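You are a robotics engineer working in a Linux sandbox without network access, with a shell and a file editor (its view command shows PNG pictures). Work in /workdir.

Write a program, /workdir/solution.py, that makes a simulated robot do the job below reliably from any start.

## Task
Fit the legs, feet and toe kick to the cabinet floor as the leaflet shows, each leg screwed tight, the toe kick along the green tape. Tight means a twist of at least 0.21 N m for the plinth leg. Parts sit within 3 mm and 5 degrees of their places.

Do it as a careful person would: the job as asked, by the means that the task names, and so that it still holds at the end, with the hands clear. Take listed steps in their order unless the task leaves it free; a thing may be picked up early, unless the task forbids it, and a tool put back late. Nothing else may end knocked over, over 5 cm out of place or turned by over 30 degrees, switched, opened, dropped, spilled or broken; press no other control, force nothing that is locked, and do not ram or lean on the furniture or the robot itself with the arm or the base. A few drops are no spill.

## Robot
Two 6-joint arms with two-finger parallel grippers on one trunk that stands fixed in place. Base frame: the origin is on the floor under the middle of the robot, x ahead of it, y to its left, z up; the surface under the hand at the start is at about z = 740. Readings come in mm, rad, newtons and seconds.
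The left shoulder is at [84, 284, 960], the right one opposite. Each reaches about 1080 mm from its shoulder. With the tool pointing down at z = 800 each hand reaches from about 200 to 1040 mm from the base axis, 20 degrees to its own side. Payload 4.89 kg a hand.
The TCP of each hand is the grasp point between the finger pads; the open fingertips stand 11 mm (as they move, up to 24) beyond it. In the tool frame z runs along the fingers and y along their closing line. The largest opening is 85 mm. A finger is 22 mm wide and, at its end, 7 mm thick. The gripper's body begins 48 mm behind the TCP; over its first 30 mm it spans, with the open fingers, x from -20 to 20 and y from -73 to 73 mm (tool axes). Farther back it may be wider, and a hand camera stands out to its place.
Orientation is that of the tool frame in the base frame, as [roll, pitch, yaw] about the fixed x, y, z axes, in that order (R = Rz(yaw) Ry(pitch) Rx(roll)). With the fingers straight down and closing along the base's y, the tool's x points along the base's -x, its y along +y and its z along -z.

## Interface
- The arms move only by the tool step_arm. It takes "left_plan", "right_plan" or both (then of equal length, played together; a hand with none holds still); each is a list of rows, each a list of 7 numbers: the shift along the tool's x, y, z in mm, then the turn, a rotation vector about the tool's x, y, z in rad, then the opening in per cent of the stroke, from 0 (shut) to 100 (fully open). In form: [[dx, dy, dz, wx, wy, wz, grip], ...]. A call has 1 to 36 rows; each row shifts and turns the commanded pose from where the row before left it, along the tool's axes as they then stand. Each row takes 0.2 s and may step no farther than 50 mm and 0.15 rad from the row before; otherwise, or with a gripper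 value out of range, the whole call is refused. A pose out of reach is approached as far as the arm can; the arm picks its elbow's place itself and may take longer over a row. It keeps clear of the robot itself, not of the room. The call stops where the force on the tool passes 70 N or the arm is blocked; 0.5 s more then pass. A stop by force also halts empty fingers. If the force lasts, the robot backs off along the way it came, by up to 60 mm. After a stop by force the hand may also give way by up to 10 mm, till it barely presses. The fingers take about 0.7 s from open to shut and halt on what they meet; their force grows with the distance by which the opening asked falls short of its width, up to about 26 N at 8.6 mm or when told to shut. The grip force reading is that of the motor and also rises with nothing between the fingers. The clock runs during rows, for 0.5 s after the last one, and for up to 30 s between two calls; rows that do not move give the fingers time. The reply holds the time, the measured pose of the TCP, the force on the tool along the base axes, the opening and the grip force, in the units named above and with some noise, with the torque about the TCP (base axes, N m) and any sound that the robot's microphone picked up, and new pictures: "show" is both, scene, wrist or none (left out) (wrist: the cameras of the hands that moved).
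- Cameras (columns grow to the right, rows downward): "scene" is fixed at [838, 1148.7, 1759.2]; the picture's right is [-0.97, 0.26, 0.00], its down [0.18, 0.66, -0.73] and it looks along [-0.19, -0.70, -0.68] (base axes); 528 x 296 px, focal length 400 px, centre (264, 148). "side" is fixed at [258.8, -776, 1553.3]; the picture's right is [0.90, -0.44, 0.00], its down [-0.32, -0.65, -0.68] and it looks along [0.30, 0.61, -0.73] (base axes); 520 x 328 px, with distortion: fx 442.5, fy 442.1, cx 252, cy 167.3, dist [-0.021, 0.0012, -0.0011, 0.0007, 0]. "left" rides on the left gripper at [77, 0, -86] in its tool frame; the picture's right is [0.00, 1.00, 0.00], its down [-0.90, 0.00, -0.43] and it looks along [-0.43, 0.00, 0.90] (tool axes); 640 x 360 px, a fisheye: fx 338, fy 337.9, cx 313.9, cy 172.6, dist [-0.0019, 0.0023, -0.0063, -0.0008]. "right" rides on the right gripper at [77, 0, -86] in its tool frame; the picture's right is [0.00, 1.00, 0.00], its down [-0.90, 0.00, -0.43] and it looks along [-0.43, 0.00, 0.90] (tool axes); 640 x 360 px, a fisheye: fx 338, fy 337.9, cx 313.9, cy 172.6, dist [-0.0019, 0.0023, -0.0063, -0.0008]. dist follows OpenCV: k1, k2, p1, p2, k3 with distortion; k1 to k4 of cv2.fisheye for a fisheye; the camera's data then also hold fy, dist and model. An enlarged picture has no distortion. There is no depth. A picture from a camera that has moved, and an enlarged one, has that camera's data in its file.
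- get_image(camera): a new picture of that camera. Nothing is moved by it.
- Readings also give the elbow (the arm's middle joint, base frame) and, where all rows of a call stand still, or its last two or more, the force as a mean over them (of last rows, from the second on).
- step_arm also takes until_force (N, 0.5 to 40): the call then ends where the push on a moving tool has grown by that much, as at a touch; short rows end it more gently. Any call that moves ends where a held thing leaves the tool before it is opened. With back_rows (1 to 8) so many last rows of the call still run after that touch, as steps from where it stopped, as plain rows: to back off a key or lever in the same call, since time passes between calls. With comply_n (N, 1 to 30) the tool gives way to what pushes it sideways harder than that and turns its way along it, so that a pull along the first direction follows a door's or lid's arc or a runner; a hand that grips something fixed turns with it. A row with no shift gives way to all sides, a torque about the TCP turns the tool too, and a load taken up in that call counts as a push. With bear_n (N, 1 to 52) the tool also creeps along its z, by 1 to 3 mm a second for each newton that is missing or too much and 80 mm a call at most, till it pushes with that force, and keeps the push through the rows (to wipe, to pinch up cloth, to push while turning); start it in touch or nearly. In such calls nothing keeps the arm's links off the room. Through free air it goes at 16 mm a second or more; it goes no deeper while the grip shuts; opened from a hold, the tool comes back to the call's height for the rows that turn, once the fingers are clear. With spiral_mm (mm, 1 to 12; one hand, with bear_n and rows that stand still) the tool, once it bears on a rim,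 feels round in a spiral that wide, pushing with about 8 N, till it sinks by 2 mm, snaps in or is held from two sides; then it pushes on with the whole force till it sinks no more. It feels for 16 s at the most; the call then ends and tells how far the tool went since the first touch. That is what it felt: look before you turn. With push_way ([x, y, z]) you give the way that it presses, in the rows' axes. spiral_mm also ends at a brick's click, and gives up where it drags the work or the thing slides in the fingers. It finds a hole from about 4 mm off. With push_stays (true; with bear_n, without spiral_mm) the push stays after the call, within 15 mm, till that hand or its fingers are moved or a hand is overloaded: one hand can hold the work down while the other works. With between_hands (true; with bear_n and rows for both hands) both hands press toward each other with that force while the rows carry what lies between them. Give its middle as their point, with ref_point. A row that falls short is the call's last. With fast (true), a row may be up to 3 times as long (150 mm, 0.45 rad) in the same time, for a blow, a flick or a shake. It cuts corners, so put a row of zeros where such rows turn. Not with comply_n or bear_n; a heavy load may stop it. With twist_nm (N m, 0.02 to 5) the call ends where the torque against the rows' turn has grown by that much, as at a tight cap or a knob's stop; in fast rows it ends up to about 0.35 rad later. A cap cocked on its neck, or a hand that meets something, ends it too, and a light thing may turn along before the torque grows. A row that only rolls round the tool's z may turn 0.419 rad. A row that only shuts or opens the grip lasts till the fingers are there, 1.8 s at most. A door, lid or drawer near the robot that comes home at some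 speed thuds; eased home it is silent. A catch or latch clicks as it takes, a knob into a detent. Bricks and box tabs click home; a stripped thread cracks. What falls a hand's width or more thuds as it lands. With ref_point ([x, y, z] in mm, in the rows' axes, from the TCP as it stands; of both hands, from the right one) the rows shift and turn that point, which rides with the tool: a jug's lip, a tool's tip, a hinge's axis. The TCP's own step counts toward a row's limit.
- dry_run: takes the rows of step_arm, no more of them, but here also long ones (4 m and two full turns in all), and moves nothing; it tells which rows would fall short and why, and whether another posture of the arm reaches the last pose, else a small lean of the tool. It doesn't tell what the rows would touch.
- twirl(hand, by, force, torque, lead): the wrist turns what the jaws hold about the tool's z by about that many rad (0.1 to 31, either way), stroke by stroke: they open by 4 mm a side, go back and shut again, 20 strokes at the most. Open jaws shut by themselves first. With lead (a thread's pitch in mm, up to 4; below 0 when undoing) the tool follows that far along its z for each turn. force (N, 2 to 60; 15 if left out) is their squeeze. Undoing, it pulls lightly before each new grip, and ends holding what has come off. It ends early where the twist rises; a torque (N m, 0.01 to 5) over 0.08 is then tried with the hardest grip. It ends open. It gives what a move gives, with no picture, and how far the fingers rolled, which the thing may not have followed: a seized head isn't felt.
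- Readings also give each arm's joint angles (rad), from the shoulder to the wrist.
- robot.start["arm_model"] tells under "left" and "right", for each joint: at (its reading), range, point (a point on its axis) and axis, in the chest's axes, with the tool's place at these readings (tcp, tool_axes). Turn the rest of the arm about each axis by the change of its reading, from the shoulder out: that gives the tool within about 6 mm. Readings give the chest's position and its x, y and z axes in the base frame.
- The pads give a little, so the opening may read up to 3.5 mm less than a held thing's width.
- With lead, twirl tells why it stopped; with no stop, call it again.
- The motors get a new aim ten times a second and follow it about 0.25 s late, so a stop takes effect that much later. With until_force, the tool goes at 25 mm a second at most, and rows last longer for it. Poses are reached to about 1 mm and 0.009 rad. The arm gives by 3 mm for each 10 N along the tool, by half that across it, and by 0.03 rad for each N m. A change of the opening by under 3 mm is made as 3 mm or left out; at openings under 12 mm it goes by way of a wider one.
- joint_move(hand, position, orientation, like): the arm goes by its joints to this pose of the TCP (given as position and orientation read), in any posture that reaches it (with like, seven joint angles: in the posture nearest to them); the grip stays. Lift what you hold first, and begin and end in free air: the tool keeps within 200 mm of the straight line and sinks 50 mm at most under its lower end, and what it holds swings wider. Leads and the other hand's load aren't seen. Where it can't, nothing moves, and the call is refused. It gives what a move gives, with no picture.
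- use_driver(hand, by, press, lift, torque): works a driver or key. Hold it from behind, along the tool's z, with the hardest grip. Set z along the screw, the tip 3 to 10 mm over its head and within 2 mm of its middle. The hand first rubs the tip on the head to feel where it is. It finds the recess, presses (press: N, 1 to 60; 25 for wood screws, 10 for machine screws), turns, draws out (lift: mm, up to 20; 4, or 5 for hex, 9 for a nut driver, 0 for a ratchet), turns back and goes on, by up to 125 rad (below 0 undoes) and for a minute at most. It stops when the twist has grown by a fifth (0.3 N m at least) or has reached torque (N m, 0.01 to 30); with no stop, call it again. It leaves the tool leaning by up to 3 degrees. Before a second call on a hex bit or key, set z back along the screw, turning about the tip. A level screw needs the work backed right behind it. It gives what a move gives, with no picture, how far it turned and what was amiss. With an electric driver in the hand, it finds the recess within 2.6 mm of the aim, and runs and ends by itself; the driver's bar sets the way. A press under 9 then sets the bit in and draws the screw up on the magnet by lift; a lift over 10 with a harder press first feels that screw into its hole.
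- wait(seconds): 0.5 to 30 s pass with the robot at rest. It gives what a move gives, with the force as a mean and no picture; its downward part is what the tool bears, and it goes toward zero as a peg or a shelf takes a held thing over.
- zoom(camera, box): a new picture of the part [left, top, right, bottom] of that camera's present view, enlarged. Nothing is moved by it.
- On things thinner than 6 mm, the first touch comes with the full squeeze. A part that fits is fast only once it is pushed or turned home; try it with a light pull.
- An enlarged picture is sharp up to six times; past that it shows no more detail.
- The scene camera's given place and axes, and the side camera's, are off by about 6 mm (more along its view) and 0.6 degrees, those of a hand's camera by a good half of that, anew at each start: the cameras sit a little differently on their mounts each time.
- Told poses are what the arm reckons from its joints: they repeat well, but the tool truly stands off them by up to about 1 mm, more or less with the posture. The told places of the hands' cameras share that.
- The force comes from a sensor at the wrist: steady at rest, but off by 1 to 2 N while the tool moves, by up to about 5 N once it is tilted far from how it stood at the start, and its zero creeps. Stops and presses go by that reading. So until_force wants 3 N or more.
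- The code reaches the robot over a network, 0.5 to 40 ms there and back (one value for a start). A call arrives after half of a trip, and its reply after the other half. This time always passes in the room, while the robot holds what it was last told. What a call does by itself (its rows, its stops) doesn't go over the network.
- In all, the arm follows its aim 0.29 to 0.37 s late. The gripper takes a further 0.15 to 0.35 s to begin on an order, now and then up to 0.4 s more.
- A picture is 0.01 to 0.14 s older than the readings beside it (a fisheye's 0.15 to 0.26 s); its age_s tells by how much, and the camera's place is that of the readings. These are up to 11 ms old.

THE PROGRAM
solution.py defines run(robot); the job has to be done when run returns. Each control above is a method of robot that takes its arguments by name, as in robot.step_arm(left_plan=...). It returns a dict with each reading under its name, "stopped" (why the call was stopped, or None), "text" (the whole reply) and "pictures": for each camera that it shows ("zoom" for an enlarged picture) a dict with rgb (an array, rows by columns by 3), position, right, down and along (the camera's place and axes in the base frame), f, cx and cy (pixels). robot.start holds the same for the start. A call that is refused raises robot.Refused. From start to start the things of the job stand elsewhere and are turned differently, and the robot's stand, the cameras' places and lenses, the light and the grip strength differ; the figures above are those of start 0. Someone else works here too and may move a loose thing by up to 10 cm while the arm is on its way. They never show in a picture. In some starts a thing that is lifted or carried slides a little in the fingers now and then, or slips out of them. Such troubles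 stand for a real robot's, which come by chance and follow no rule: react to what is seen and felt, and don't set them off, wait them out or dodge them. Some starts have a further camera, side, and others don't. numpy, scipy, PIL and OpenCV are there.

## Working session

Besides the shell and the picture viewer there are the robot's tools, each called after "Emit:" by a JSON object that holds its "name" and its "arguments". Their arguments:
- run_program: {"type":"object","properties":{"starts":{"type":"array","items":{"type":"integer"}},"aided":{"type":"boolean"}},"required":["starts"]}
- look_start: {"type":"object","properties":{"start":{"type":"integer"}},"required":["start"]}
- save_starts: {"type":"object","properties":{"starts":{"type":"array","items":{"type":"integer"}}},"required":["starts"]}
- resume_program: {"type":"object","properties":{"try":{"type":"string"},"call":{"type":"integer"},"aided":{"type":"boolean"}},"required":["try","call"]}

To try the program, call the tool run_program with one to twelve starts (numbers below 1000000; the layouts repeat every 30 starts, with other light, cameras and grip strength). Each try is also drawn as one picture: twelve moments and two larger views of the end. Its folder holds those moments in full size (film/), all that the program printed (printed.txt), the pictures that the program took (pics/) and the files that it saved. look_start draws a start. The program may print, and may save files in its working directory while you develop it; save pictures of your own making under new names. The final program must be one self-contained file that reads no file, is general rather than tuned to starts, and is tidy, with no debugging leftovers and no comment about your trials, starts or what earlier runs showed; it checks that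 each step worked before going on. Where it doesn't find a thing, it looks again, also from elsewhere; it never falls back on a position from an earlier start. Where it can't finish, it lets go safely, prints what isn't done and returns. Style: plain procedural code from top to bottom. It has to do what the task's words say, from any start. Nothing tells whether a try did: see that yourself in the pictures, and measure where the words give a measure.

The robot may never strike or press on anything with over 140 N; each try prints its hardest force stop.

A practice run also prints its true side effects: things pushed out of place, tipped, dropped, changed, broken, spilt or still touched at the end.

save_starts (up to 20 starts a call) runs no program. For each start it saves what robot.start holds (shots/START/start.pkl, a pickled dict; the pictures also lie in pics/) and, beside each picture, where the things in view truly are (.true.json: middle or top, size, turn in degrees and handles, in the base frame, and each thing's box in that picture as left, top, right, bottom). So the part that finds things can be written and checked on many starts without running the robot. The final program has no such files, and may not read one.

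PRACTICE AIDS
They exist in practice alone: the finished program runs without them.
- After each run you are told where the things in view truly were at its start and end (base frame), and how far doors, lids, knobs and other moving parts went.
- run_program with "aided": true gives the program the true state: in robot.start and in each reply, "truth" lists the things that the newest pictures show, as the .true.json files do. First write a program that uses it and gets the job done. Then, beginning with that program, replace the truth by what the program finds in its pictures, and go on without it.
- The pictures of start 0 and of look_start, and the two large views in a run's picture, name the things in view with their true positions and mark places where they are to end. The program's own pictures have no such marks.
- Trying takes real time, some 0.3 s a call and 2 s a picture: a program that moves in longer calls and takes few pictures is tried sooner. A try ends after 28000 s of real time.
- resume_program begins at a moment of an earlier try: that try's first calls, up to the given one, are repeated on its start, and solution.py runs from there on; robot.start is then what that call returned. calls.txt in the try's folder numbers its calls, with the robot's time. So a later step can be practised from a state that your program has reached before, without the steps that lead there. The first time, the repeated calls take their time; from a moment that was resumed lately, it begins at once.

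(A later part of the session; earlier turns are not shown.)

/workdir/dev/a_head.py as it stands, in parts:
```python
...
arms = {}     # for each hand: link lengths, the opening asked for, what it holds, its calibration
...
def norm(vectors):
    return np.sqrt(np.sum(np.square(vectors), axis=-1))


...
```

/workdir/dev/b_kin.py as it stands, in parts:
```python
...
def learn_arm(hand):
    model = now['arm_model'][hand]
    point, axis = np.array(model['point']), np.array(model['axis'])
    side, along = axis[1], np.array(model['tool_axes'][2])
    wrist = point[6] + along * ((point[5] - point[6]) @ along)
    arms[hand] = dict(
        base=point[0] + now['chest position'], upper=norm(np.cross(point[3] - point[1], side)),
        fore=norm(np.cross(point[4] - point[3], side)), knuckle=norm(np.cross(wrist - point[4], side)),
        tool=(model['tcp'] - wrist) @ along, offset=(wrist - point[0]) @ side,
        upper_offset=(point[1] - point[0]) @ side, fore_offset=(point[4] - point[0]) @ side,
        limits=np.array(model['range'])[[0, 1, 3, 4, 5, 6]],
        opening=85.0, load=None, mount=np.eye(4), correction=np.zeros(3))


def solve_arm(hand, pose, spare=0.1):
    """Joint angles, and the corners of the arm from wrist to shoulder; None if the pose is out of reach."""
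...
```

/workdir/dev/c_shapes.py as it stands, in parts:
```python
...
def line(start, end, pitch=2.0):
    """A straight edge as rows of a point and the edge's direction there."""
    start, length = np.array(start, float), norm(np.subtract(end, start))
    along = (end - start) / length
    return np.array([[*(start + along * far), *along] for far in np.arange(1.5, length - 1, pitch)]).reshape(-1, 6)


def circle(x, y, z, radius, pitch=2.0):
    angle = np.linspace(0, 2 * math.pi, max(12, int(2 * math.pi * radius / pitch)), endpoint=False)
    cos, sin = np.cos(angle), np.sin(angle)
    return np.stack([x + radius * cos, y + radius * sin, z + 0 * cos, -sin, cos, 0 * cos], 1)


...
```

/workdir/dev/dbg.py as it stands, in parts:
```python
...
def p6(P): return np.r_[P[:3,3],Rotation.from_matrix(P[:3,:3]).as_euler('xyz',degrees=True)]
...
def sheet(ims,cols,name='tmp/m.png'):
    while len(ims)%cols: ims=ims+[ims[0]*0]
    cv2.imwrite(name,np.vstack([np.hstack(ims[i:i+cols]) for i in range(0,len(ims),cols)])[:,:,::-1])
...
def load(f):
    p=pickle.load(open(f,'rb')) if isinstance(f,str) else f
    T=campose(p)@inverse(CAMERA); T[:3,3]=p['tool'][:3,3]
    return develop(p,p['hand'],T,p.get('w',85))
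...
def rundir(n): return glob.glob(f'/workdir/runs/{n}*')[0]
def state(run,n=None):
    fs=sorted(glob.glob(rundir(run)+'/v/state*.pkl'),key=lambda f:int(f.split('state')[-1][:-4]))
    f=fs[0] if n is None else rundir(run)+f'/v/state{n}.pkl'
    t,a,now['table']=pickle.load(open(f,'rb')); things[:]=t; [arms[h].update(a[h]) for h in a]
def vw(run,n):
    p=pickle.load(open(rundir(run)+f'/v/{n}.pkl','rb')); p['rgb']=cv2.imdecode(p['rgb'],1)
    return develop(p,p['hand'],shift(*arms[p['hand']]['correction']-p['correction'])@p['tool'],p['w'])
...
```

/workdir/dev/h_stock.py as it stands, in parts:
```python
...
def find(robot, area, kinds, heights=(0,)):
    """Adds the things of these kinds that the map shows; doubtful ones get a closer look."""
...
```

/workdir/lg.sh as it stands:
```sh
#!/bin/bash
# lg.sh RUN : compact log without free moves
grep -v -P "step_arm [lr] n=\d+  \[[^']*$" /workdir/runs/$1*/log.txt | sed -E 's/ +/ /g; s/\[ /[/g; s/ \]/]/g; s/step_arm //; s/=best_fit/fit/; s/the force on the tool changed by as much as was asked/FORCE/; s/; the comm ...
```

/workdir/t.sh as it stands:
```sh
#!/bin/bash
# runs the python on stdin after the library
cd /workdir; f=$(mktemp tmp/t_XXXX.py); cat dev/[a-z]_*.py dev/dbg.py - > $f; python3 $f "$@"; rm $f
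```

View /workdir/tmp/m.png

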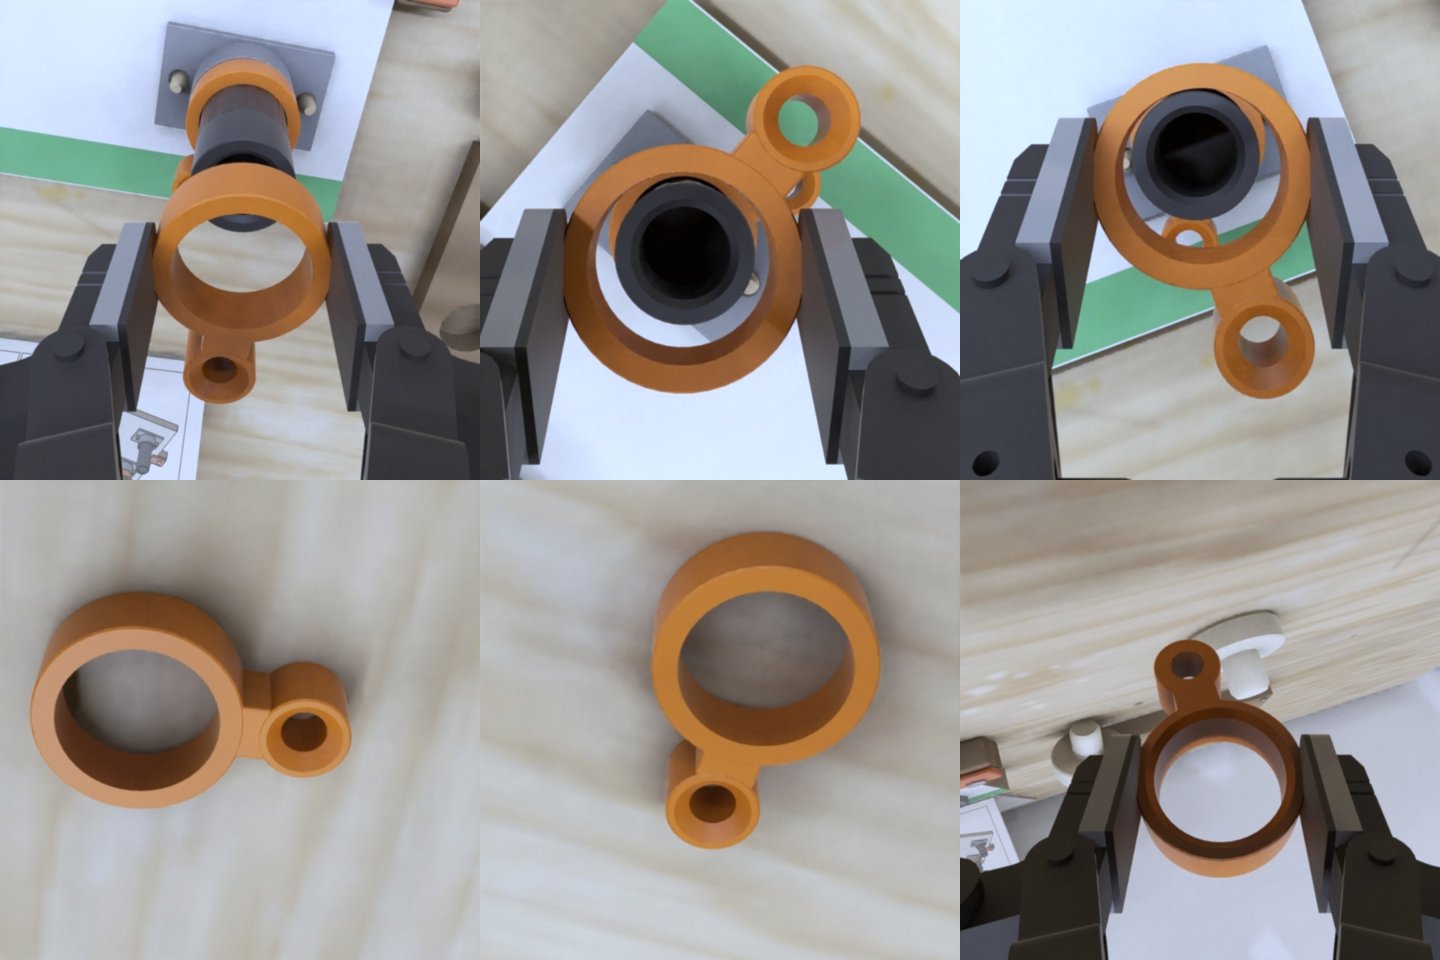

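```bash
cd /workdir; ./lg.sh 022_start140 200 | grep -n -B14 -m2 "Setback: there is no room" | cut -c1-220; ./lg.sh 022_start140 200 | tail -22 | head -14; echo; ./lg.sh 022_start144 200 | grep -n -B22 -A22 -m1 "Setback: the fingers have missed" | cut -c1-220
```

```text
162- fit socket [59, 60, 61] 0.39 [506.3 305.6 787.2 94. 0. 85.8] moved [0.2 -1.2 -0.] 2.8 true
163- fit socket [60, 59, 61] 0.45 [462.1 376.5 764. 0. -0. 178.9] moved [0.1 0.8 -0.] 2.5 true
164- TROUBLE fit_part a socket was not where it had been
165- Setback: a socket was not where it had been.
166- fit_part socket [725.8 494. 767. 180. -0. 131.3] state173
167- inspect socket
168- fit socket [62, 63] 0.97 [725.6 494. 767.2 180. -0.1 131.3] moved [-0.3 0.1 0.2] 0.1 true
169- fit socket [62, 63] 0.97 [725.6 494. 767.2 179.9 -0.1 131.2] moved [-0. 0. 0.] 0.1 true
170- =inspect True
171- =plan_move None
172- =plan_move None
173- =plan_move None
174- =plan_move None
175- TROUBLE fit_part there is no room to take hold of the socket
176: Setback: there is no room to take hold of the socket.
--
192- inspect socket
193- fit socket [68, 69] 0.96 [751.7 -54. 758.5 -0.1 0.1 90.3] moved [0.5 0.6 0.5] 0.3 true
194- fit socket [68, 69] 0.96 [751.7 -54. 758.5 -0.1 0. 90.3] moved [-0. -0. 0.] 0.1 true
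195- =inspect True
196- fit_part socket [725.6 494. 767.2 179.9 -0.1 131.2] state199
197- inspect socket
198- fit socket [70, 71] 0.98 [725.5 494.3 767.3 -179.9 -0. 131.4] moved [-0.1 0.2 0.1] 0.2 true
199- fit socket [70, 71] 0.98 [725.5 494.3 767.3 -179.9 -0. 131.4] moved [-0. -0. 0.] 0.0 true
200- =inspect True
201- =plan_move None
202- =plan_move None
203- =plan_move None
204- =plan_move None
205- TROUBLE fit_part there is no room to take hold of the socket
206: Setback: there is no room to take hold of the socket.
 inspect socket
 fit socket [104, 105] 0.97 [725.4 494. 767.3 -179.9 -0.2 131.3] moved [-0.1 -0. 0.3] 0.3 true
 fit socket [104, 105] 0.96 [725.4 494. 767.3 -179.9 -0.2 131.3] moved [-0. 0. 0.] 0.1 true
 =inspect True
 =plan_move None
 =plan_move None
 =plan_move None
 =plan_move None
 TROUBLE fit_part there is no room to take hold of the socket
 Setback: there is no room to take hold of the socket.
 fit_part socket [725.4 494. 767.3 -179.9 -0.2 131.3] state273
 inspect socket
 fit socket [106, 107] 0.98 [725.6 494.1 767.1 -179.9 0. 131.4] moved [0.2 0.1 -0.2] 0.3 true
 fit socket [106, 107] 0.97 [725.5 494.1 767.1 -179.9 0.1 131.4] moved [-0. -0. 0.] 0.1 true

531- fit socket [280, 289, 281, 288] 0.29 [826.3 108.4 787.2 94. -0. -90.1] moved [0.4 3.4 -0.] 0.2 true [-50.9 -23.4 11.7 0.]
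532- fit socket [288, 287, 279, 283] 0.48 [629.4 -171.1 791. -180. 0. 90.8] moved [-0.6 1.4 -0.] 2.6 true [-1.4 16.1 -6.5 0.]
533- fit socket [280, 281, 289, 288] 0.36 [825.8 124.6 779.2 94. 0. -91.1] moved [-0.2 2.3 0.] 0.9 true [-50.3 -39.8 19.7 0.]
534- fit socket [277, 276] 0.45 [652. 734.7 767. -180. 0. -0.1] moved [2. 2.2 0.] 0.1 true [-23. -639.7 17.5 0.]
535- inspect socket
536- fit socket [292, 293] 0.60 [638.8 728.6 768.4 -177.1 0.2 0.2] moved [0.8 -5.4 1.4] 2.9 true [-9.8 -634.3 16.1 0.]
537- fit socket [292, 293] 0.52 [638.9 728.6 768.4 -177. 0.2 0.2] moved [0. 0. 0.] 0.1 true [-9.8 -634.3 16.1 0.]
538- =inspect True
539- Setback: a socket is missing.
540- fit_part socket [638.9 728.6 768.4 -177. 0.2 0.2] state681
541- inspect socket
542- fit socket [294, 295] 0.60 [639. 726.5 770.9 -178.2 1.8 1.1] moved [-0.2 -2.4 2.4] 2.3 true [-9.6 -631.9 13.6 0.]
543- fit socket [294, 295] 0.55 [639. 726.4 771.1 -178.4 2. 1.2] moved [-0.1 -0.1 0.2] 0.3 true [-9.5 -631.7 13.4 0.]
544- =inspect True
545- =plan_move None
546- =plan_move None
547- =plan_move left 5.8 63.8 63.8 lean 58 50 end [537.3 250. 773.7 0. 70. 0.]
548- pick_up socket
549- =still_there True socket [296] [0.42, 1.02] 0.56
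550- #689 t=1858 (2) l n=11 {'until_force': 6} [632.3 726.8 771.7] F [1. -6.8 -0.2] w 64.3 
551- TROUBLE pick_up the fingers have missed the socket
552- TROUBLE fit_part the fingers have missed the socket
553: Setback: the fingers have missed the socket.
554- fit_part socket [639. 726.4 771.1 -178.4 2. 1.2] state694
555- inspect socket
556- fit socket [297, 298] 0.58 [640.3 724.9 773.3 -179.4 1.6 1.] moved [1.4 -1.6 2.3] 1.1 true [-10.9 -630.1 11.2 0.]
557- fit socket [297, 298] 0.53 [640.3 724.9 773.4 -179.4 1.7 1.] moved [-0.1 -0. 0.1] 0.2 true [-10.9 -630. 11.1 0.]
558- =inspect True
559- =plan_move None
560- =plan_move None
561- =plan_move left 6.3 63.8 63.8 lean 62 50 end [537.3 250. 773.7 0. -70. 180.]
562- pick_up socket
563- =still_there False socket [299] [0.83, 0.99] 0.49
564- TROUBLE pick_up the socket has been moved
565- TROUBLE fit_part the socket has been moved
566- Setback: the socket has been moved.
567- fit_part socket [640.3 724.9 773.4 -179.4 1.7 1.] state702
568- inspect socket
569- fit socket [300, 301] 0.58 [640.8 720.7 776.9 170.6 0.2 0.1] moved [0.9 -6.5 3.7] 10.1 true [-11.8 -623.5 7.4 0.]
570- fit socket [300, 301] 0.51 [640.7 720.7 777. 170.3 0. 0.1] moved [-0. -0.1 0.1] 0.3 true [-11.7 -623.4 7.3 0.]
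571- =inspect True
572- =plan_move None
573- =plan_move None
574- =plan_move left 7.5 63.8 63.8 lean 60 50 end [537.3 250. 773.7 0. 70. 0.]
575- pick_up socket
```

```bash
cd /workdir; python3 - <<'E'
import glob,re,collections,numpy as np
S=collections.defaultdict(list)
for f in sorted(glob.glob('runs/0(19|2[0-2])*/log.txt'.replace('(19|2[0-2])','[12]'))):
    if int(f[5:8])<18: continue
    L=open(f).read().split('\n')
    for i,l in enumerate(L):
        if l.strip().startswith('=inspect'):
            m=re.match(r'\s*=best_fit (\w+) \[(.*?)\] ([\d.]+) \[(.*?)\] moved.* true (\[.*\])?',L[i-1])
            if not m: continue
            err=None if not m.group(5) else np.linalg.norm(np.array(m.group(5)[1:-1].split(),float)[:3])
            S[m.group(1)].append((float(m.group(3)),err,'True' in l,f[5:17],m.group(2)))
for k,v in S.items():
    good=sorted(x for x in v if x[1] is not None and x[1]<(2.2 if k!='board' else 6))
    bad=sorted((x for x in v if x[1] is not None and x[1]>=(2.2 if k!='board' else 6)),reverse=True)
    print(k,len(good),'good pct',np.percentile([g[0] for g in good],[0,1,5,25,50]) if good else None)
    print('  low good',[(g[0],round(g[1],1),g[3],g[4]) for g in good[:7]])
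    print('  high bad',[(g[0],round(g[1],1),g[3],g[4]) for g in bad[:10]])
E
export OMP_NUM_THREADS=1; ./t.sh <<'E'
state('022_start140',273)
for t in things: print(t['kind'],p6(t['pose']),t.get('place'))
ims=[]
for r,n in (('022_start140',106),('022_start140',107),('022_start144',292)):
    v=vw(r,n); ims.append(cv2.resize((v['image']**2*190).clip(0,255).astype(np.uint8),(480,480)))
sheet(ims,3)
E
```

```text
hanger 90 good pct [0.87 0.87 0.92 0.94 0.96]
  low good [(0.87, np.float64(0.9), '022_start143', '160, 161'), (0.87, np.float64(2.1), '022_start145', '177, 178'), (0.89, np.float64(0.7), '022_start142', '159, 160'), (0.9, np.float64(1.1), '022_start145', '165, 166'), (0.92, np.float64(1.0), '022_start143', '164, 165'), (0.92, np.float64(1.1), '022_start141', '190, 191'), (0.92, np.float64(1.2), '022_start143', '168, 169')]
  high bad [(0.76, np.float64(5.2), '022_start139', '183, 184'), (0.76, np.float64(3.4), '022_start145', '182, 183'), (0.73, np.float64(6.1), '022_start139', '177, 178'), (0.68, np.float64(4.7), '022_start139', '187, 188'), (0.58, np.float64(9.0), '022_start142', '207, 208'), (0.56, np.float64(10.8), '022_start142', '168, 169'), (0.52, np.float64(9.1), '022_start139', '262, 263'), (0.51, np.float64(9.2), '022_start139', '256, 257'), (0.5, np.float64(17.2), '022_start142', '198, 199'), (0.5, np.float64(14.9), '022_start142', '237, 238')]
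foot 151 good pct [0.79 0.82 0.83 0.87 0.91]
  low good [(0.79, np.float64(1.0), '020_start154', '113, 114'), (0.82, np.float64(0.3), '019_start120', '142, 143'), (0.82, np.float64(0.6), '020_start151', '155, 156'), (0.82, np.float64(1.4), '018_start8/l', '40, 41'), (0.83, np.float64(0.5), '022_start141', '235, 236'), (0.83, np.float64(0.7), '020_start130', '141, 142'), (0.83, np.float64(0.8), '020_start154', '137, 138')]
  high bad [(0.42, np.float64(11.5), '022_start143', '229, 230'), (0.41, np.float64(9.6), '022_start143', '170, 171'), (0.33, np.float64(8.7), '022_start143', '250, 251'), (0.27, np.float64(161.1), '022_start143', '213, 214'), (0.25, np.float64(18.6), '019_start120', '153, 154'), (0.22, np.float64(20.6), '020_start154', '141, 142'), (0.09, np.float64(60.0), '019_start120', '144, 145'), (0.08, np.float64(183.2), '020_start154', '130, 131')]
board 89 good pct [0.69 0.69 0.71 0.74 0.8 ]
  low good [(0.69, np.float64(0.4), '021_start137', '38, 39'), (0.69, np.float64(0.9), '021_start129', '28, 29'), (0.69, np.float64(1.3), '022_start145', '28, 29'), (0.7, np.float64(0.7), '021_start134', '40, 41'), (0.71, np.float64(0.4), '020_start151', '28, 29'), (0.71, np.float64(0.4), '020_start154', '102, 103'), (0.71, np.float64(0.7), '020_start154', '28, 29')]
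  high bad [(0.87, np.float64(18.4), '019_start122', '390, 391'), (0.87, np.float64(18.4), '019_start122', '350, 351'), (0.87, np.float64(18.0), '019_start122', '190, 191'), (0.86, np.float64(18.5), '019_start122', '293, 294'), (0.86, np.float64(18.1), '019_start122', '157, 158'), (0.86, np.float64(18.1), '019_start122', '400, 401'), (0.86, np.float64(18.0), '019_start122', '127, 128'), (0.86, np.float64(18.0), '019_start122', '328, 329'), (0.86, np.float64(17.9), '019_start122', '263, 264'), (0.86, np.float64(17.9), '019_start122', '210, 211')]
leg 348 good pct [0.75 0.79 0.83 0.93 0.94]
  low good [(0.75, np.float64(1.4), '022_start143', '102, 103'), (0.76, np.float64(1.7), '022_start143', '32, 33'), (0.78, np.float64(1.0), '022_start143', '30, 31'), (0.79, np.float64(0.9), '022_start143', '85, 86'), (0.79, np.float64(1.0), '019_start121', '30, 31'), (0.79, np.float64(1.0), '022_start143', '74, 75'), (0.79, np.float64(1.4), '022_start143', '120, 121')]
  high bad [(0.51, np.float64(651.2), '022_start138', '294, 295'), (0.51, np.float64(651.0), '022_start138', '214, 215'), (0.51, np.float64(650.9), '022_start138', '344, 345'), (0.51, np.float64(650.8), '022_start138', '320, 321'), (0.51, np.float64(646.1), '022_start138', '340, 341'), (0.5, np.float64(651.3), '022_start138', '206, 207'), (0.5, np.float64(651.1), '022_start138', '394, 395'), (0.5, np.float64(648.9), '022_start138', '264, 265'), (0.5, np.float64(648.7), '022_start138', '342, 343'), (0.5, np.float64(646.5), '022_start138', '262, 263')]
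socket 225 good pct [0.62   0.8848 0.94   0.95   0.96  ]
  low good [(0.62, np.float64(1.2), '022_start144', '58, 59'), (0.81, np.float64(0.9), '022_start139', '69, 70'), (0.88, np.float64(0.4), '022_start139', '81, 82'), (0.9, np.float64(0.5), '022_start143', '66, 67'), (0.91, np.float64(0.7), '022_start142', '33, 34'), (0.93, np.float64(0.2), '022_start143', '34, 35'), (0.93, np.float64(0.4), '019_start125', '40, 41')]
  high bad [(0.58, np.float64(15.5), '022_start144', '558, 559'), (0.57, np.float64(15.5), '022_start144', '98, 99'), (0.57, np.float64(15.5), '022_start144', '379, 380'), (0.56, np.float64(15.8), '022_start144', '522, 523'), (0.56, np.float64(15.6), '022_start144', '498, 499'), (0.56, np.float64(15.6), '022_start144', '347, 348'), (0.56, np.float64(15.4), '022_start144', '442, 443'), (0.55, np.float64(631.9), '022_start144', '294, 295'), (0.55, np.float64(626.2), '022_start144', '407, 408'), (0.55, np.float64(16.0), '022_start144', '106, 107')]
floor [688.4   70.33 740.     0.     0.     0.06] None
leaflet [948.56  94.12 740.    -0.     0.    -3.24] None
wall [1171.36   71.08  739.97    0.      0.     -0.02] None
foot_rack [ 801.9  -236.93  740.     -0.      0.      0.06] None
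leg_rack [831.82 393.2  740.    -0.     0.   179.96] None
board [ 683.41 -429.79  740.2     0.      0.   -115.73] None
hanger [876.22 -87.81 740.    -0.     0.   101.69] None
hanger [ 458.42 -210.7   740.     -0.      0.     48.15] None
leg [492.89 264.36 756.    -0.97  90.    85.01] None
leg [579.33 320.74 756.    -3.22  90.    31.22] None
leg [ 838.34  224.26  756.45 -175.63   89.75 -154.29] None
leg [ 750.66  525.77  756.22  179.48   89.84 -159.96] None
foot [882.35  60.36 740.97  -0.99   0.58  -0.01] None
foot [ 952.86 -251.75  740.16    0.28    1.7     0.  ] None
foot [542.21 -54.85 740.35  -0.23  -0.37   0.  ] None
foot [ 664.5  -216.8   740.8     0.82    0.56   -0.  ] None
stand [ 738.59 -369.25  740.      0.     -0.      0.17] None
socket [750.98 195.45 758.37   0.     0.    90.02] 1
socket [626.73 195.61 758.39   0.     0.    90.58] 3
socket [751.62 -53.99 758.53   0.     0.    90.31] 0
socket [ 725.41  494.02  767.27 -179.95   -0.24  131.31] None
```

View /workdir/tmp/m.png

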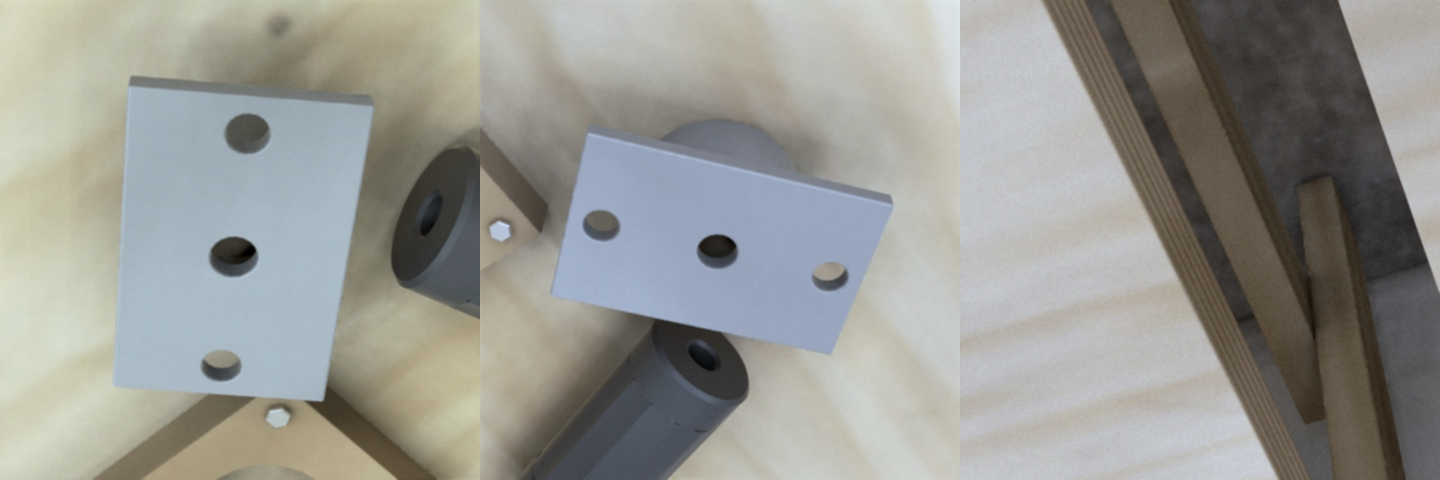

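```bash
cd /workdir; export OMP_NUM_THREADS=1; ./t.sh <<'E'
import re
D=pickle.load(open(rundir('023')+'/dry.pkl','rb'))
print(len(D), arms['left']['limits'].T, arms['left']['base'], {k:round(arms['left'][k]) for k in ('upper','fore','knuckle','tool','offset','upper_offset','fore_offset')})
good=[];bad=[]
for hand,path,text in D:
    m=re.search(r'row (\d+)',text) if 'short' in text else None
    n=int(m.group(1))-1 if m else len(path)
    for P in path[:n]:
        q,j=solve_arm(hand,P,0); good.append([hand=='left',*q,*j[0]])
    if m:
        q,j=solve_arm(hand,path[n],0); bad.append([hand=='left',*q,*j[0]]); print(hand[0],np.round(q,2),np.round(j[0]),np.round(path[n][:3,3]),text[text.find('row',10):][:70])
good=np.array(good)
print(len(good)); print(np.percentile(good,[0,0.1,1,99,99.9,100],axis=0))
import matplotlib; matplotlib.use('Agg'); import matplotlib.pyplot as plt
bad=np.array(bad)
f,a=plt.subplots(1,3,figsize=(16,6))
for ax,(i,k) in zip(a,((4,5),(6,5),(1,3))):
    ax.plot(good[:,i],good[:,k],'.',ms=1.5); ax.plot(bad[:,i],bad[:,k],'rx'); ax.grid()
plt.savefig('tmp/m.png',dpi=85,bbox_inches='tight')
E
grep -h "meet the robot" runs/0[12]*/log.txt | sed -E 's/ +/ /g' | awk '{print $5,$7,$8,$9,$10}' | sort | uniq -c | sort -rn | head -12
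```

```text
1000 [[-2.97 -1.66  0.03 -1.15 -2.97 -3.05]
 [ 2.97  1.95  2.86  4.76  2.97  3.05]] [ 59.8 420.1 959.8] {'upper': 425, 'fore': 392, 'knuckle': 100, 'tool': 242, 'offset': -134, 'upper_offset': -138, 'fore_offset': -7}
l [-0.53  0.71  1.61  2.53  2.64 -1.66] [ 564.  -28. 1038.] [692. 143. 925.] row 23 (row 23: the arm would meet the robot's body; short by 2.0 mm a
l [-0.4   0.7   2.25  3.82  2.68 -2.47] [387. 135. 977.] [548. 302. 908.] row 29, 30 (row 29: the arm would meet the robot's body; short by 5.0 
l [-0.92  0.33  2.15  2.43  2.57 -2.43] [ 244.  -42. 1049.] [402.  86. 918.] row 32, 33, 34, 35 (row 32: the arm would meet the robot's body; short
l [-0.21  0.57  2.8   3.77  1.99 -2.44] [260. 241. 975.] [365. 319. 771.] row 25 (row 25: the arm would meet the robot's body; short by 8.0 mm a
l [ 1.18 -0.12  2.47  1.07  1.04  0.6 ] [ 281.  607. 1010.] [319. 375. 950.] row 23 (row 23: the arm would meet the robot's body; short by 14.0 mm 
l [ 0.5  -0.03  2.79  3.18  0.56 -0.92] [ 320.  409. 1060.] [463. 254. 941.] row 15 (row 15: the arm would meet the robot's body; short by 3.0 mm a
l [-0.6   0.67  2.18  3.32  2.68  1.16] [368.  47. 961.] [531. 198. 865.] row 15, 16 (row 15: the arm would meet the robot's body; short by 9.0 
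l [-0.52  0.98  1.4   2.89  2.63 -1.67] [611. -49. 963.] [766. 106. 860.] row 23, 24, 25, 26, 27 (row 23: the arm would meet the robot's body; s
l [ 0.39  0.34  2.35  2.77  2.66 -1.8 ] [ 491.  451. 1016.] [418. 653. 904.] row 19 (row 19: the arm would meet the robot's body; short by 29.0 mm 
l [-1.1   0.89  2.42  4.25  2.49  0.54] [ 86.  70. 921.] [311.  50. 834.] row 13 (row 13: the arm would meet the robot's body; short by 20.0 mm 
l [-0.83  0.91  1.17  1.85  2.67  1.33] [ 483. -243. 1012.] [626. -81. 903.] row 13, 14 (row 13: the arm would meet the robot's body; short by 16.0
l [0.26 0.33 2.19 2.65 2.57 1.34] [ 543.  409. 1055.] [508. 611. 926.] row 18, 19 (row 18: the arm would meet the robot's body; short by 6.0 
l [ 0.21 -0.33  2.79  2.7   1.12 -1.67] [ 290.  333. 1081.] [363. 240. 870.] row 16 (row 16: the arm would meet the robot's body; short by 3.0 mm a
l [-0.44  0.83  1.48  2.63  2.6   0.67] [ 636.    4. 1015.] [759. 176. 897.] row 11, 12, 13 (row 11: the arm would meet the robot's body; short by 
l [-0.03  0.15  2.81  3.63  0.81  2.32] [ 269.  280. 1057.] [373. 110. 920.] row 23 (row 23: the arm would meet the robot's body; short by 8.0 mm a
l [ 1.32 -0.68  2.79  1.4   0.45 -2.04] [ 226.  528. 1025.] [420. 408. 945.] row 23 (row 23: the arm would meet the robot's body; short by 11.0 mm 
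l [-0.36  0.49  2.05  2.72  2.59  0.97] [ 498.  111. 1030.] [593. 296. 906.] row 12, 13, 14 (row 12: the arm would meet the robot's body; short by 
r [-1.2  -0.04  2.8   2.64  2.37 -1.46] [ 266. -583. 1009.] [ 421. -502.  842.] row 26 (row 26: the arm would meet the robot's body; short by 13.0 mm 
r [-0.12 -0.27  2.79  3.26  1.29  2.63] [ 265. -310. 1119.] [ 413. -396.  949.] row 24 (row 24: the arm would meet the robot's body; short by 4.0 mm a
r [0.63 0.91 2.42 4.61 2.05 0.45] [ 216. -141.  930.] [316.  70. 868.] row 18 (row 18: the arm would meet the robot's body; short by 16.0 mm 
r [ 0.06  0.49  2.65  3.99  0.49 -0.47] [ 317. -270. 1018.] [ 414. -478.  943.] row 15, 16 (row 15: the arm would meet the robot's body; short by 3.0 
r [ 0.7   0.92  1.02  1.4   0.41 -1.54] [ 578.  191. 1025.] [683. -11. 942.] row 14 (row 14: the arm would meet the robot's body; short by 10.0 mm 
r [-0.21  0.47  2.79  3.4   2.61 -1.89] [ 327. -340.  963.] [ 387. -140.  841.] row 22 (row 22: the arm would meet the robot's body; short by 3.0 mm a
r [0.32 0.84 1.69 2.67 0.46 1.64] [626. -91. 939.] [ 709. -292.  833.] row 21, 22, 23 (row 21: the arm would meet the robot's body; short by 
r [ 0.55  0.79  1.52  2.33  0.49 -1.08] [ 578.   58. 1000.] [ 693. -122.  886.] row 12 (row 12: the arm would meet the robot's body; short by 9.0 mm a
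r [ 0.5   0.32  2.59  3.37  0.49 -0.84] [ 272. -152. 1026.] [ 419. -315.  924.] row 13, 14, 15 (row 13: the arm would meet the robot's body; short by 
r [1.04 0.81 1.93 3.15 0.52 1.89] [223. 124. 930.] [428.  59. 819.] row 29, 30, 31, 32, 33, 34 (row 29: the arm would meet the robot's bod
r [ 0.9   0.48  2.23  2.88  0.56 -1.15] [239.  23. 999.] [413. -86. 872.] row 12, 13, 14 (row 12: the arm would meet the robot's body; short by 
r [-0.6   0.13  2.8   3.29  2.2   1.39] [ 326. -439. 1033.] [ 463. -360.  850.] row 14 (row 14: the arm would meet the robot's body; short by 8.0 mm a
r [0.91 1.03 1.03 1.49 0.44 1.73] [439. 291. 943.] [578. 114. 855.] row 29 (row 29: the arm would meet the robot's body; short by 9.0 mm a
r [ 0.72  0.22  2.65  2.97  0.39 -1.81] [ 197. -123. 1008.] [ 351. -285.  918.] row 18 (row 18: the arm would meet the robot's body; short by 16.0 mm 
r [-0.84 -0.65  2.8   1.42  2.52  1.69] [ 256. -438. 1016.] [ 339. -236.  911.] row 18 (row 18: the arm would meet the robot's body; short by 10.0 mm 
r [0.46 0.78 2.06 3.11 0.42 1.64] [458. -71. 914.] [ 581. -256.  818.] row 22, 23, 24 (row 22: the arm would meet the robot's body; short by 
r [ 0.37  0.71  1.81  2.9   0.51 -1.53] [570. -81. 999.] [ 686. -263.  889.] row 17 (row 17: the arm would meet the robot's body; short by 4.0 mm a
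r [-0.85  0.05  2.79  2.39  2.4   2.51] [ 309. -501.  964.] [ 395. -328.  818.] row 21 (row 21: the arm would meet the robot's body; short by 6.0 mm a
r [0.54 0.89 1.29 2.45 0.56 1.92] [ 633.   80. 1033.] [769. -78. 910.] row 25 (row 25: the arm would meet the robot's body; short by 6.0 mm a
r [-1.27 -0.04  2.8   2.31  2.23  2.22] [ 253. -588.  977.] [ 370. -464.  805.] row 16 (row 16: the arm would meet the robot's body; short by 16.0 mm 
19019
[[   0.     -1.91   -0.62    0.22    0.48    0.33   -3.     67.56 -914.69  837.18]
 [   0.     -1.37   -0.39    0.47    0.74    0.41   -2.88  125.62 -806.39  873.51]
 [   0.     -0.96   -0.09    0.86    1.11    0.62   -2.59  243.18 -671.83  928.93]
 [   1.      0.94    1.11    2.62    3.94    2.55    2.53  763.37  652.57 1190.12]
 [   1.      1.31    1.33    2.75    4.45    2.73    2.91  845.45  779.7  1191.33]
 [   1.      1.67    1.55    2.79    4.71    2.82    3.    873.22  866.76 1191.78]]
     39 r [617.2 312.5 847.5] F
      4 r [617.2 312.6 847.5] F
      3 r [ 539.6 -431.4 800.1]
      2 l [380.1 210.6 850.2] F
      1 r [617.3 312.7 847.8] F
      1 l [380.1 210.6 850.3] F
      1 l [380.1 210.5 850.4] FTraceback (most recent call last):
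  File "/workdir/tmp/t_GOJa.py", line 1452, in <module>
    import matplotlib; matplotlib.use('Agg'); import matplotlib.pyplot as plt
    ^^^^^^^^^^^^^^^^^
ModuleNotFoundError: No module named 'matplotlib'
```

```bash
cd /workdir; export OMP_NUM_THREADS=1; ./t.sh <<'E'
import re
D=pickle.load(open(rundir('023')+'/dry.pkl','rb'))
good=[];bad=[]
for hand,path,text in D:
    m=re.search(r'row (\d+)',text) if 'short' in text else None
    n=int(m.group(1))-1 if m else len(path)
    for P in path[:n]:
        q,j=solve_arm(hand,P,0); good.append([*q,*j[0]])
    if m:
        q,j=solve_arm(hand,path[n],0); bad.append([*q,*j[0]])
good=np.array(good);bad=np.array(bad)
for a in (good,bad): a[:,4]=abs(a[:,4]-math.pi/2)
for lo in np.arange(0.8,1.3,0.05):
    print(round(lo,2),'good',((good[:,4]>lo)&(good[:,4]<lo+.05)).sum(),'bad',((bad[:,4]>lo)&(bad[:,4]<lo+.05)&(bad[:,2]<2.78)).sum())
ims=[]
for i,(lo,hi) in ((3,(0,5)),(5,(-3.1,3.1))):
    im=np.full((500,700,3),255,np.uint8)
    f=lambda r:(int((r[i]-lo)/(hi-lo)*700),int(500-(r[4]-0.7)/0.6*500))
    for r in good: cv2.circle(im,f(r),1,(0,0,200),-1)
    for r in bad[bad[:,2]<2.78]: cv2.circle(im,f(r),4,(255,0,0),2)
    for y in (0.8,0.9,1.0,1.1,1.2): cv2.line(im,(0,f([0,0,0,0,y,0])[1]),(700,f([0,0,0,0,y,0])[1]),(150,150,150))
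    ims.append(im)
sheet(ims,2)
E
grep -h -B3 "meet the robot" runs/022_start143/log.txt | head -8 | cut -c1-250; grep -h -B8 -m1 "meet the robot" runs/022_start143/log.txt | grep plan_move; grep -h -B12 -m1 "meet the robot" runs/022_start145/log.txt | cut -c1-200
```

```text
0.8 good 316 bad 0
0.85 good 265 bad 0
0.9 good 195 bad 1
0.95 good 144 bad 1
1.0 good 110 bad 5
1.05 good 86 bad 9
1.1 good 43 bad 5
1.15 good 33 bad 2
1.2 good 15 bad 0
1.25 good 0 bad 0
   see_load
    =best_fit foot [237] 0.75 [ 534.8 -434.2  787.4   51.2   56.5   86.1] moved [-1.5 -0.9  1.2] 7.0 true [ 0.6  0.3 -1.1 70. ] 0s
    =best_fit foot [237] 0.88 [ 534.6 -434.4  787.7   51.    56.4   85.9] moved [-0.2 -0.2  0.3] 0.1 true [ 0.8  0.4 -1.4 70. ] 1s
   #805 t=2364 (2) step_arm r n=4  [ 539.6 -431.4  800.1] F [ 0.5 -0.6 -1.1] w 48.6 ["right hand out of reach, approached as far as the arm can: row 1 (row 1: the arm would meet the robot's body; short by 7.0 mm and 0.035 rad)"]
   #806 t=2364 (1) step_arm r n=4  [ 539.6 -431.4  800.1] F [ 0.2 -0.8 -0.9] w 48.6 ["right hand out of reach, approached as far as the arm can: row 1 (row 1: the arm would meet the robot's body; short by 7.0 mm and 0.035 rad)"]
   #807 t=2365 (1) step_arm r n=4  [ 539.6 -431.4  800.1] F [ 0.4  0.  -0.6] w 48.6 ["right hand out of reach, approached as far as the arm can: row 1 (row 1: the arm would meet the robot's body; short by 7.0 mm and 0.035 rad)"]
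   #629 t=1892 (1) step_arm r n=3  [624.3 326.9 817.6] F [-3.1 -1.   3. ] w 42.2 
   see_load
    =best_fit hanger [185] 0.85 [639.1 324.9 809.5  20.   69.   21.1] moved [ 0.9  1.  -1.2] 7.3 true [-0.3  0.7  1.1 70. ] 0s
    =best_fit hanger [185] 0.86 [638.6 325.1 809.9  18.7  68.5  19.9] moved [-0.4  0.2  0.6] 0.7 true [ 0.1  0.5  0.5 70. ] 1s
   #631 t=1894 (3) step_arm r n=3  [624.4 327.9 798.1] F [-3.7 -1.4  3.1] w 42.2 
   #632 t=1895 (1) step_arm r n=2  [624.  328.9 799. ] F [-3.7 -1.4  2.9] w 42.2 
   #633 t=1898 (3) step_arm r n=10 {'until_force': 5} [624.1 329.  787.7] F [-3.7 -1.4  3.1] w 42.2 
   #634 t=1899 (2) step_arm r n=1  [624.1 329.1 787.7] F [-3.7 -1.1  3.5] w 60.5 
   #635 t=1901 (1) wait r n=0 {'seconds': 1} [624.1 329.  787.7] F [-3.7 -1.4  3.2] w 60.5 
   #636 t=1901 (1) step_arm r n=1  [624.1 329.  787.7] F [-3.7 -1.7  3.3] w 60.5 
   #637 t=1903 (1) step_arm r n=5  [626.  344.4 840.5] F [-3.7 -1.5  2.8] w 60.5 
  inspect hanger
   #638 t=1904 (1) step_arm r n=30  [617.3 312.7 847.8] F [-3.5 -1.6  2.8] w 60.5 ["right hand out of reach, approached as far as the arm can: row 1 (row 1: the arm would meet the robot's body; short 
```

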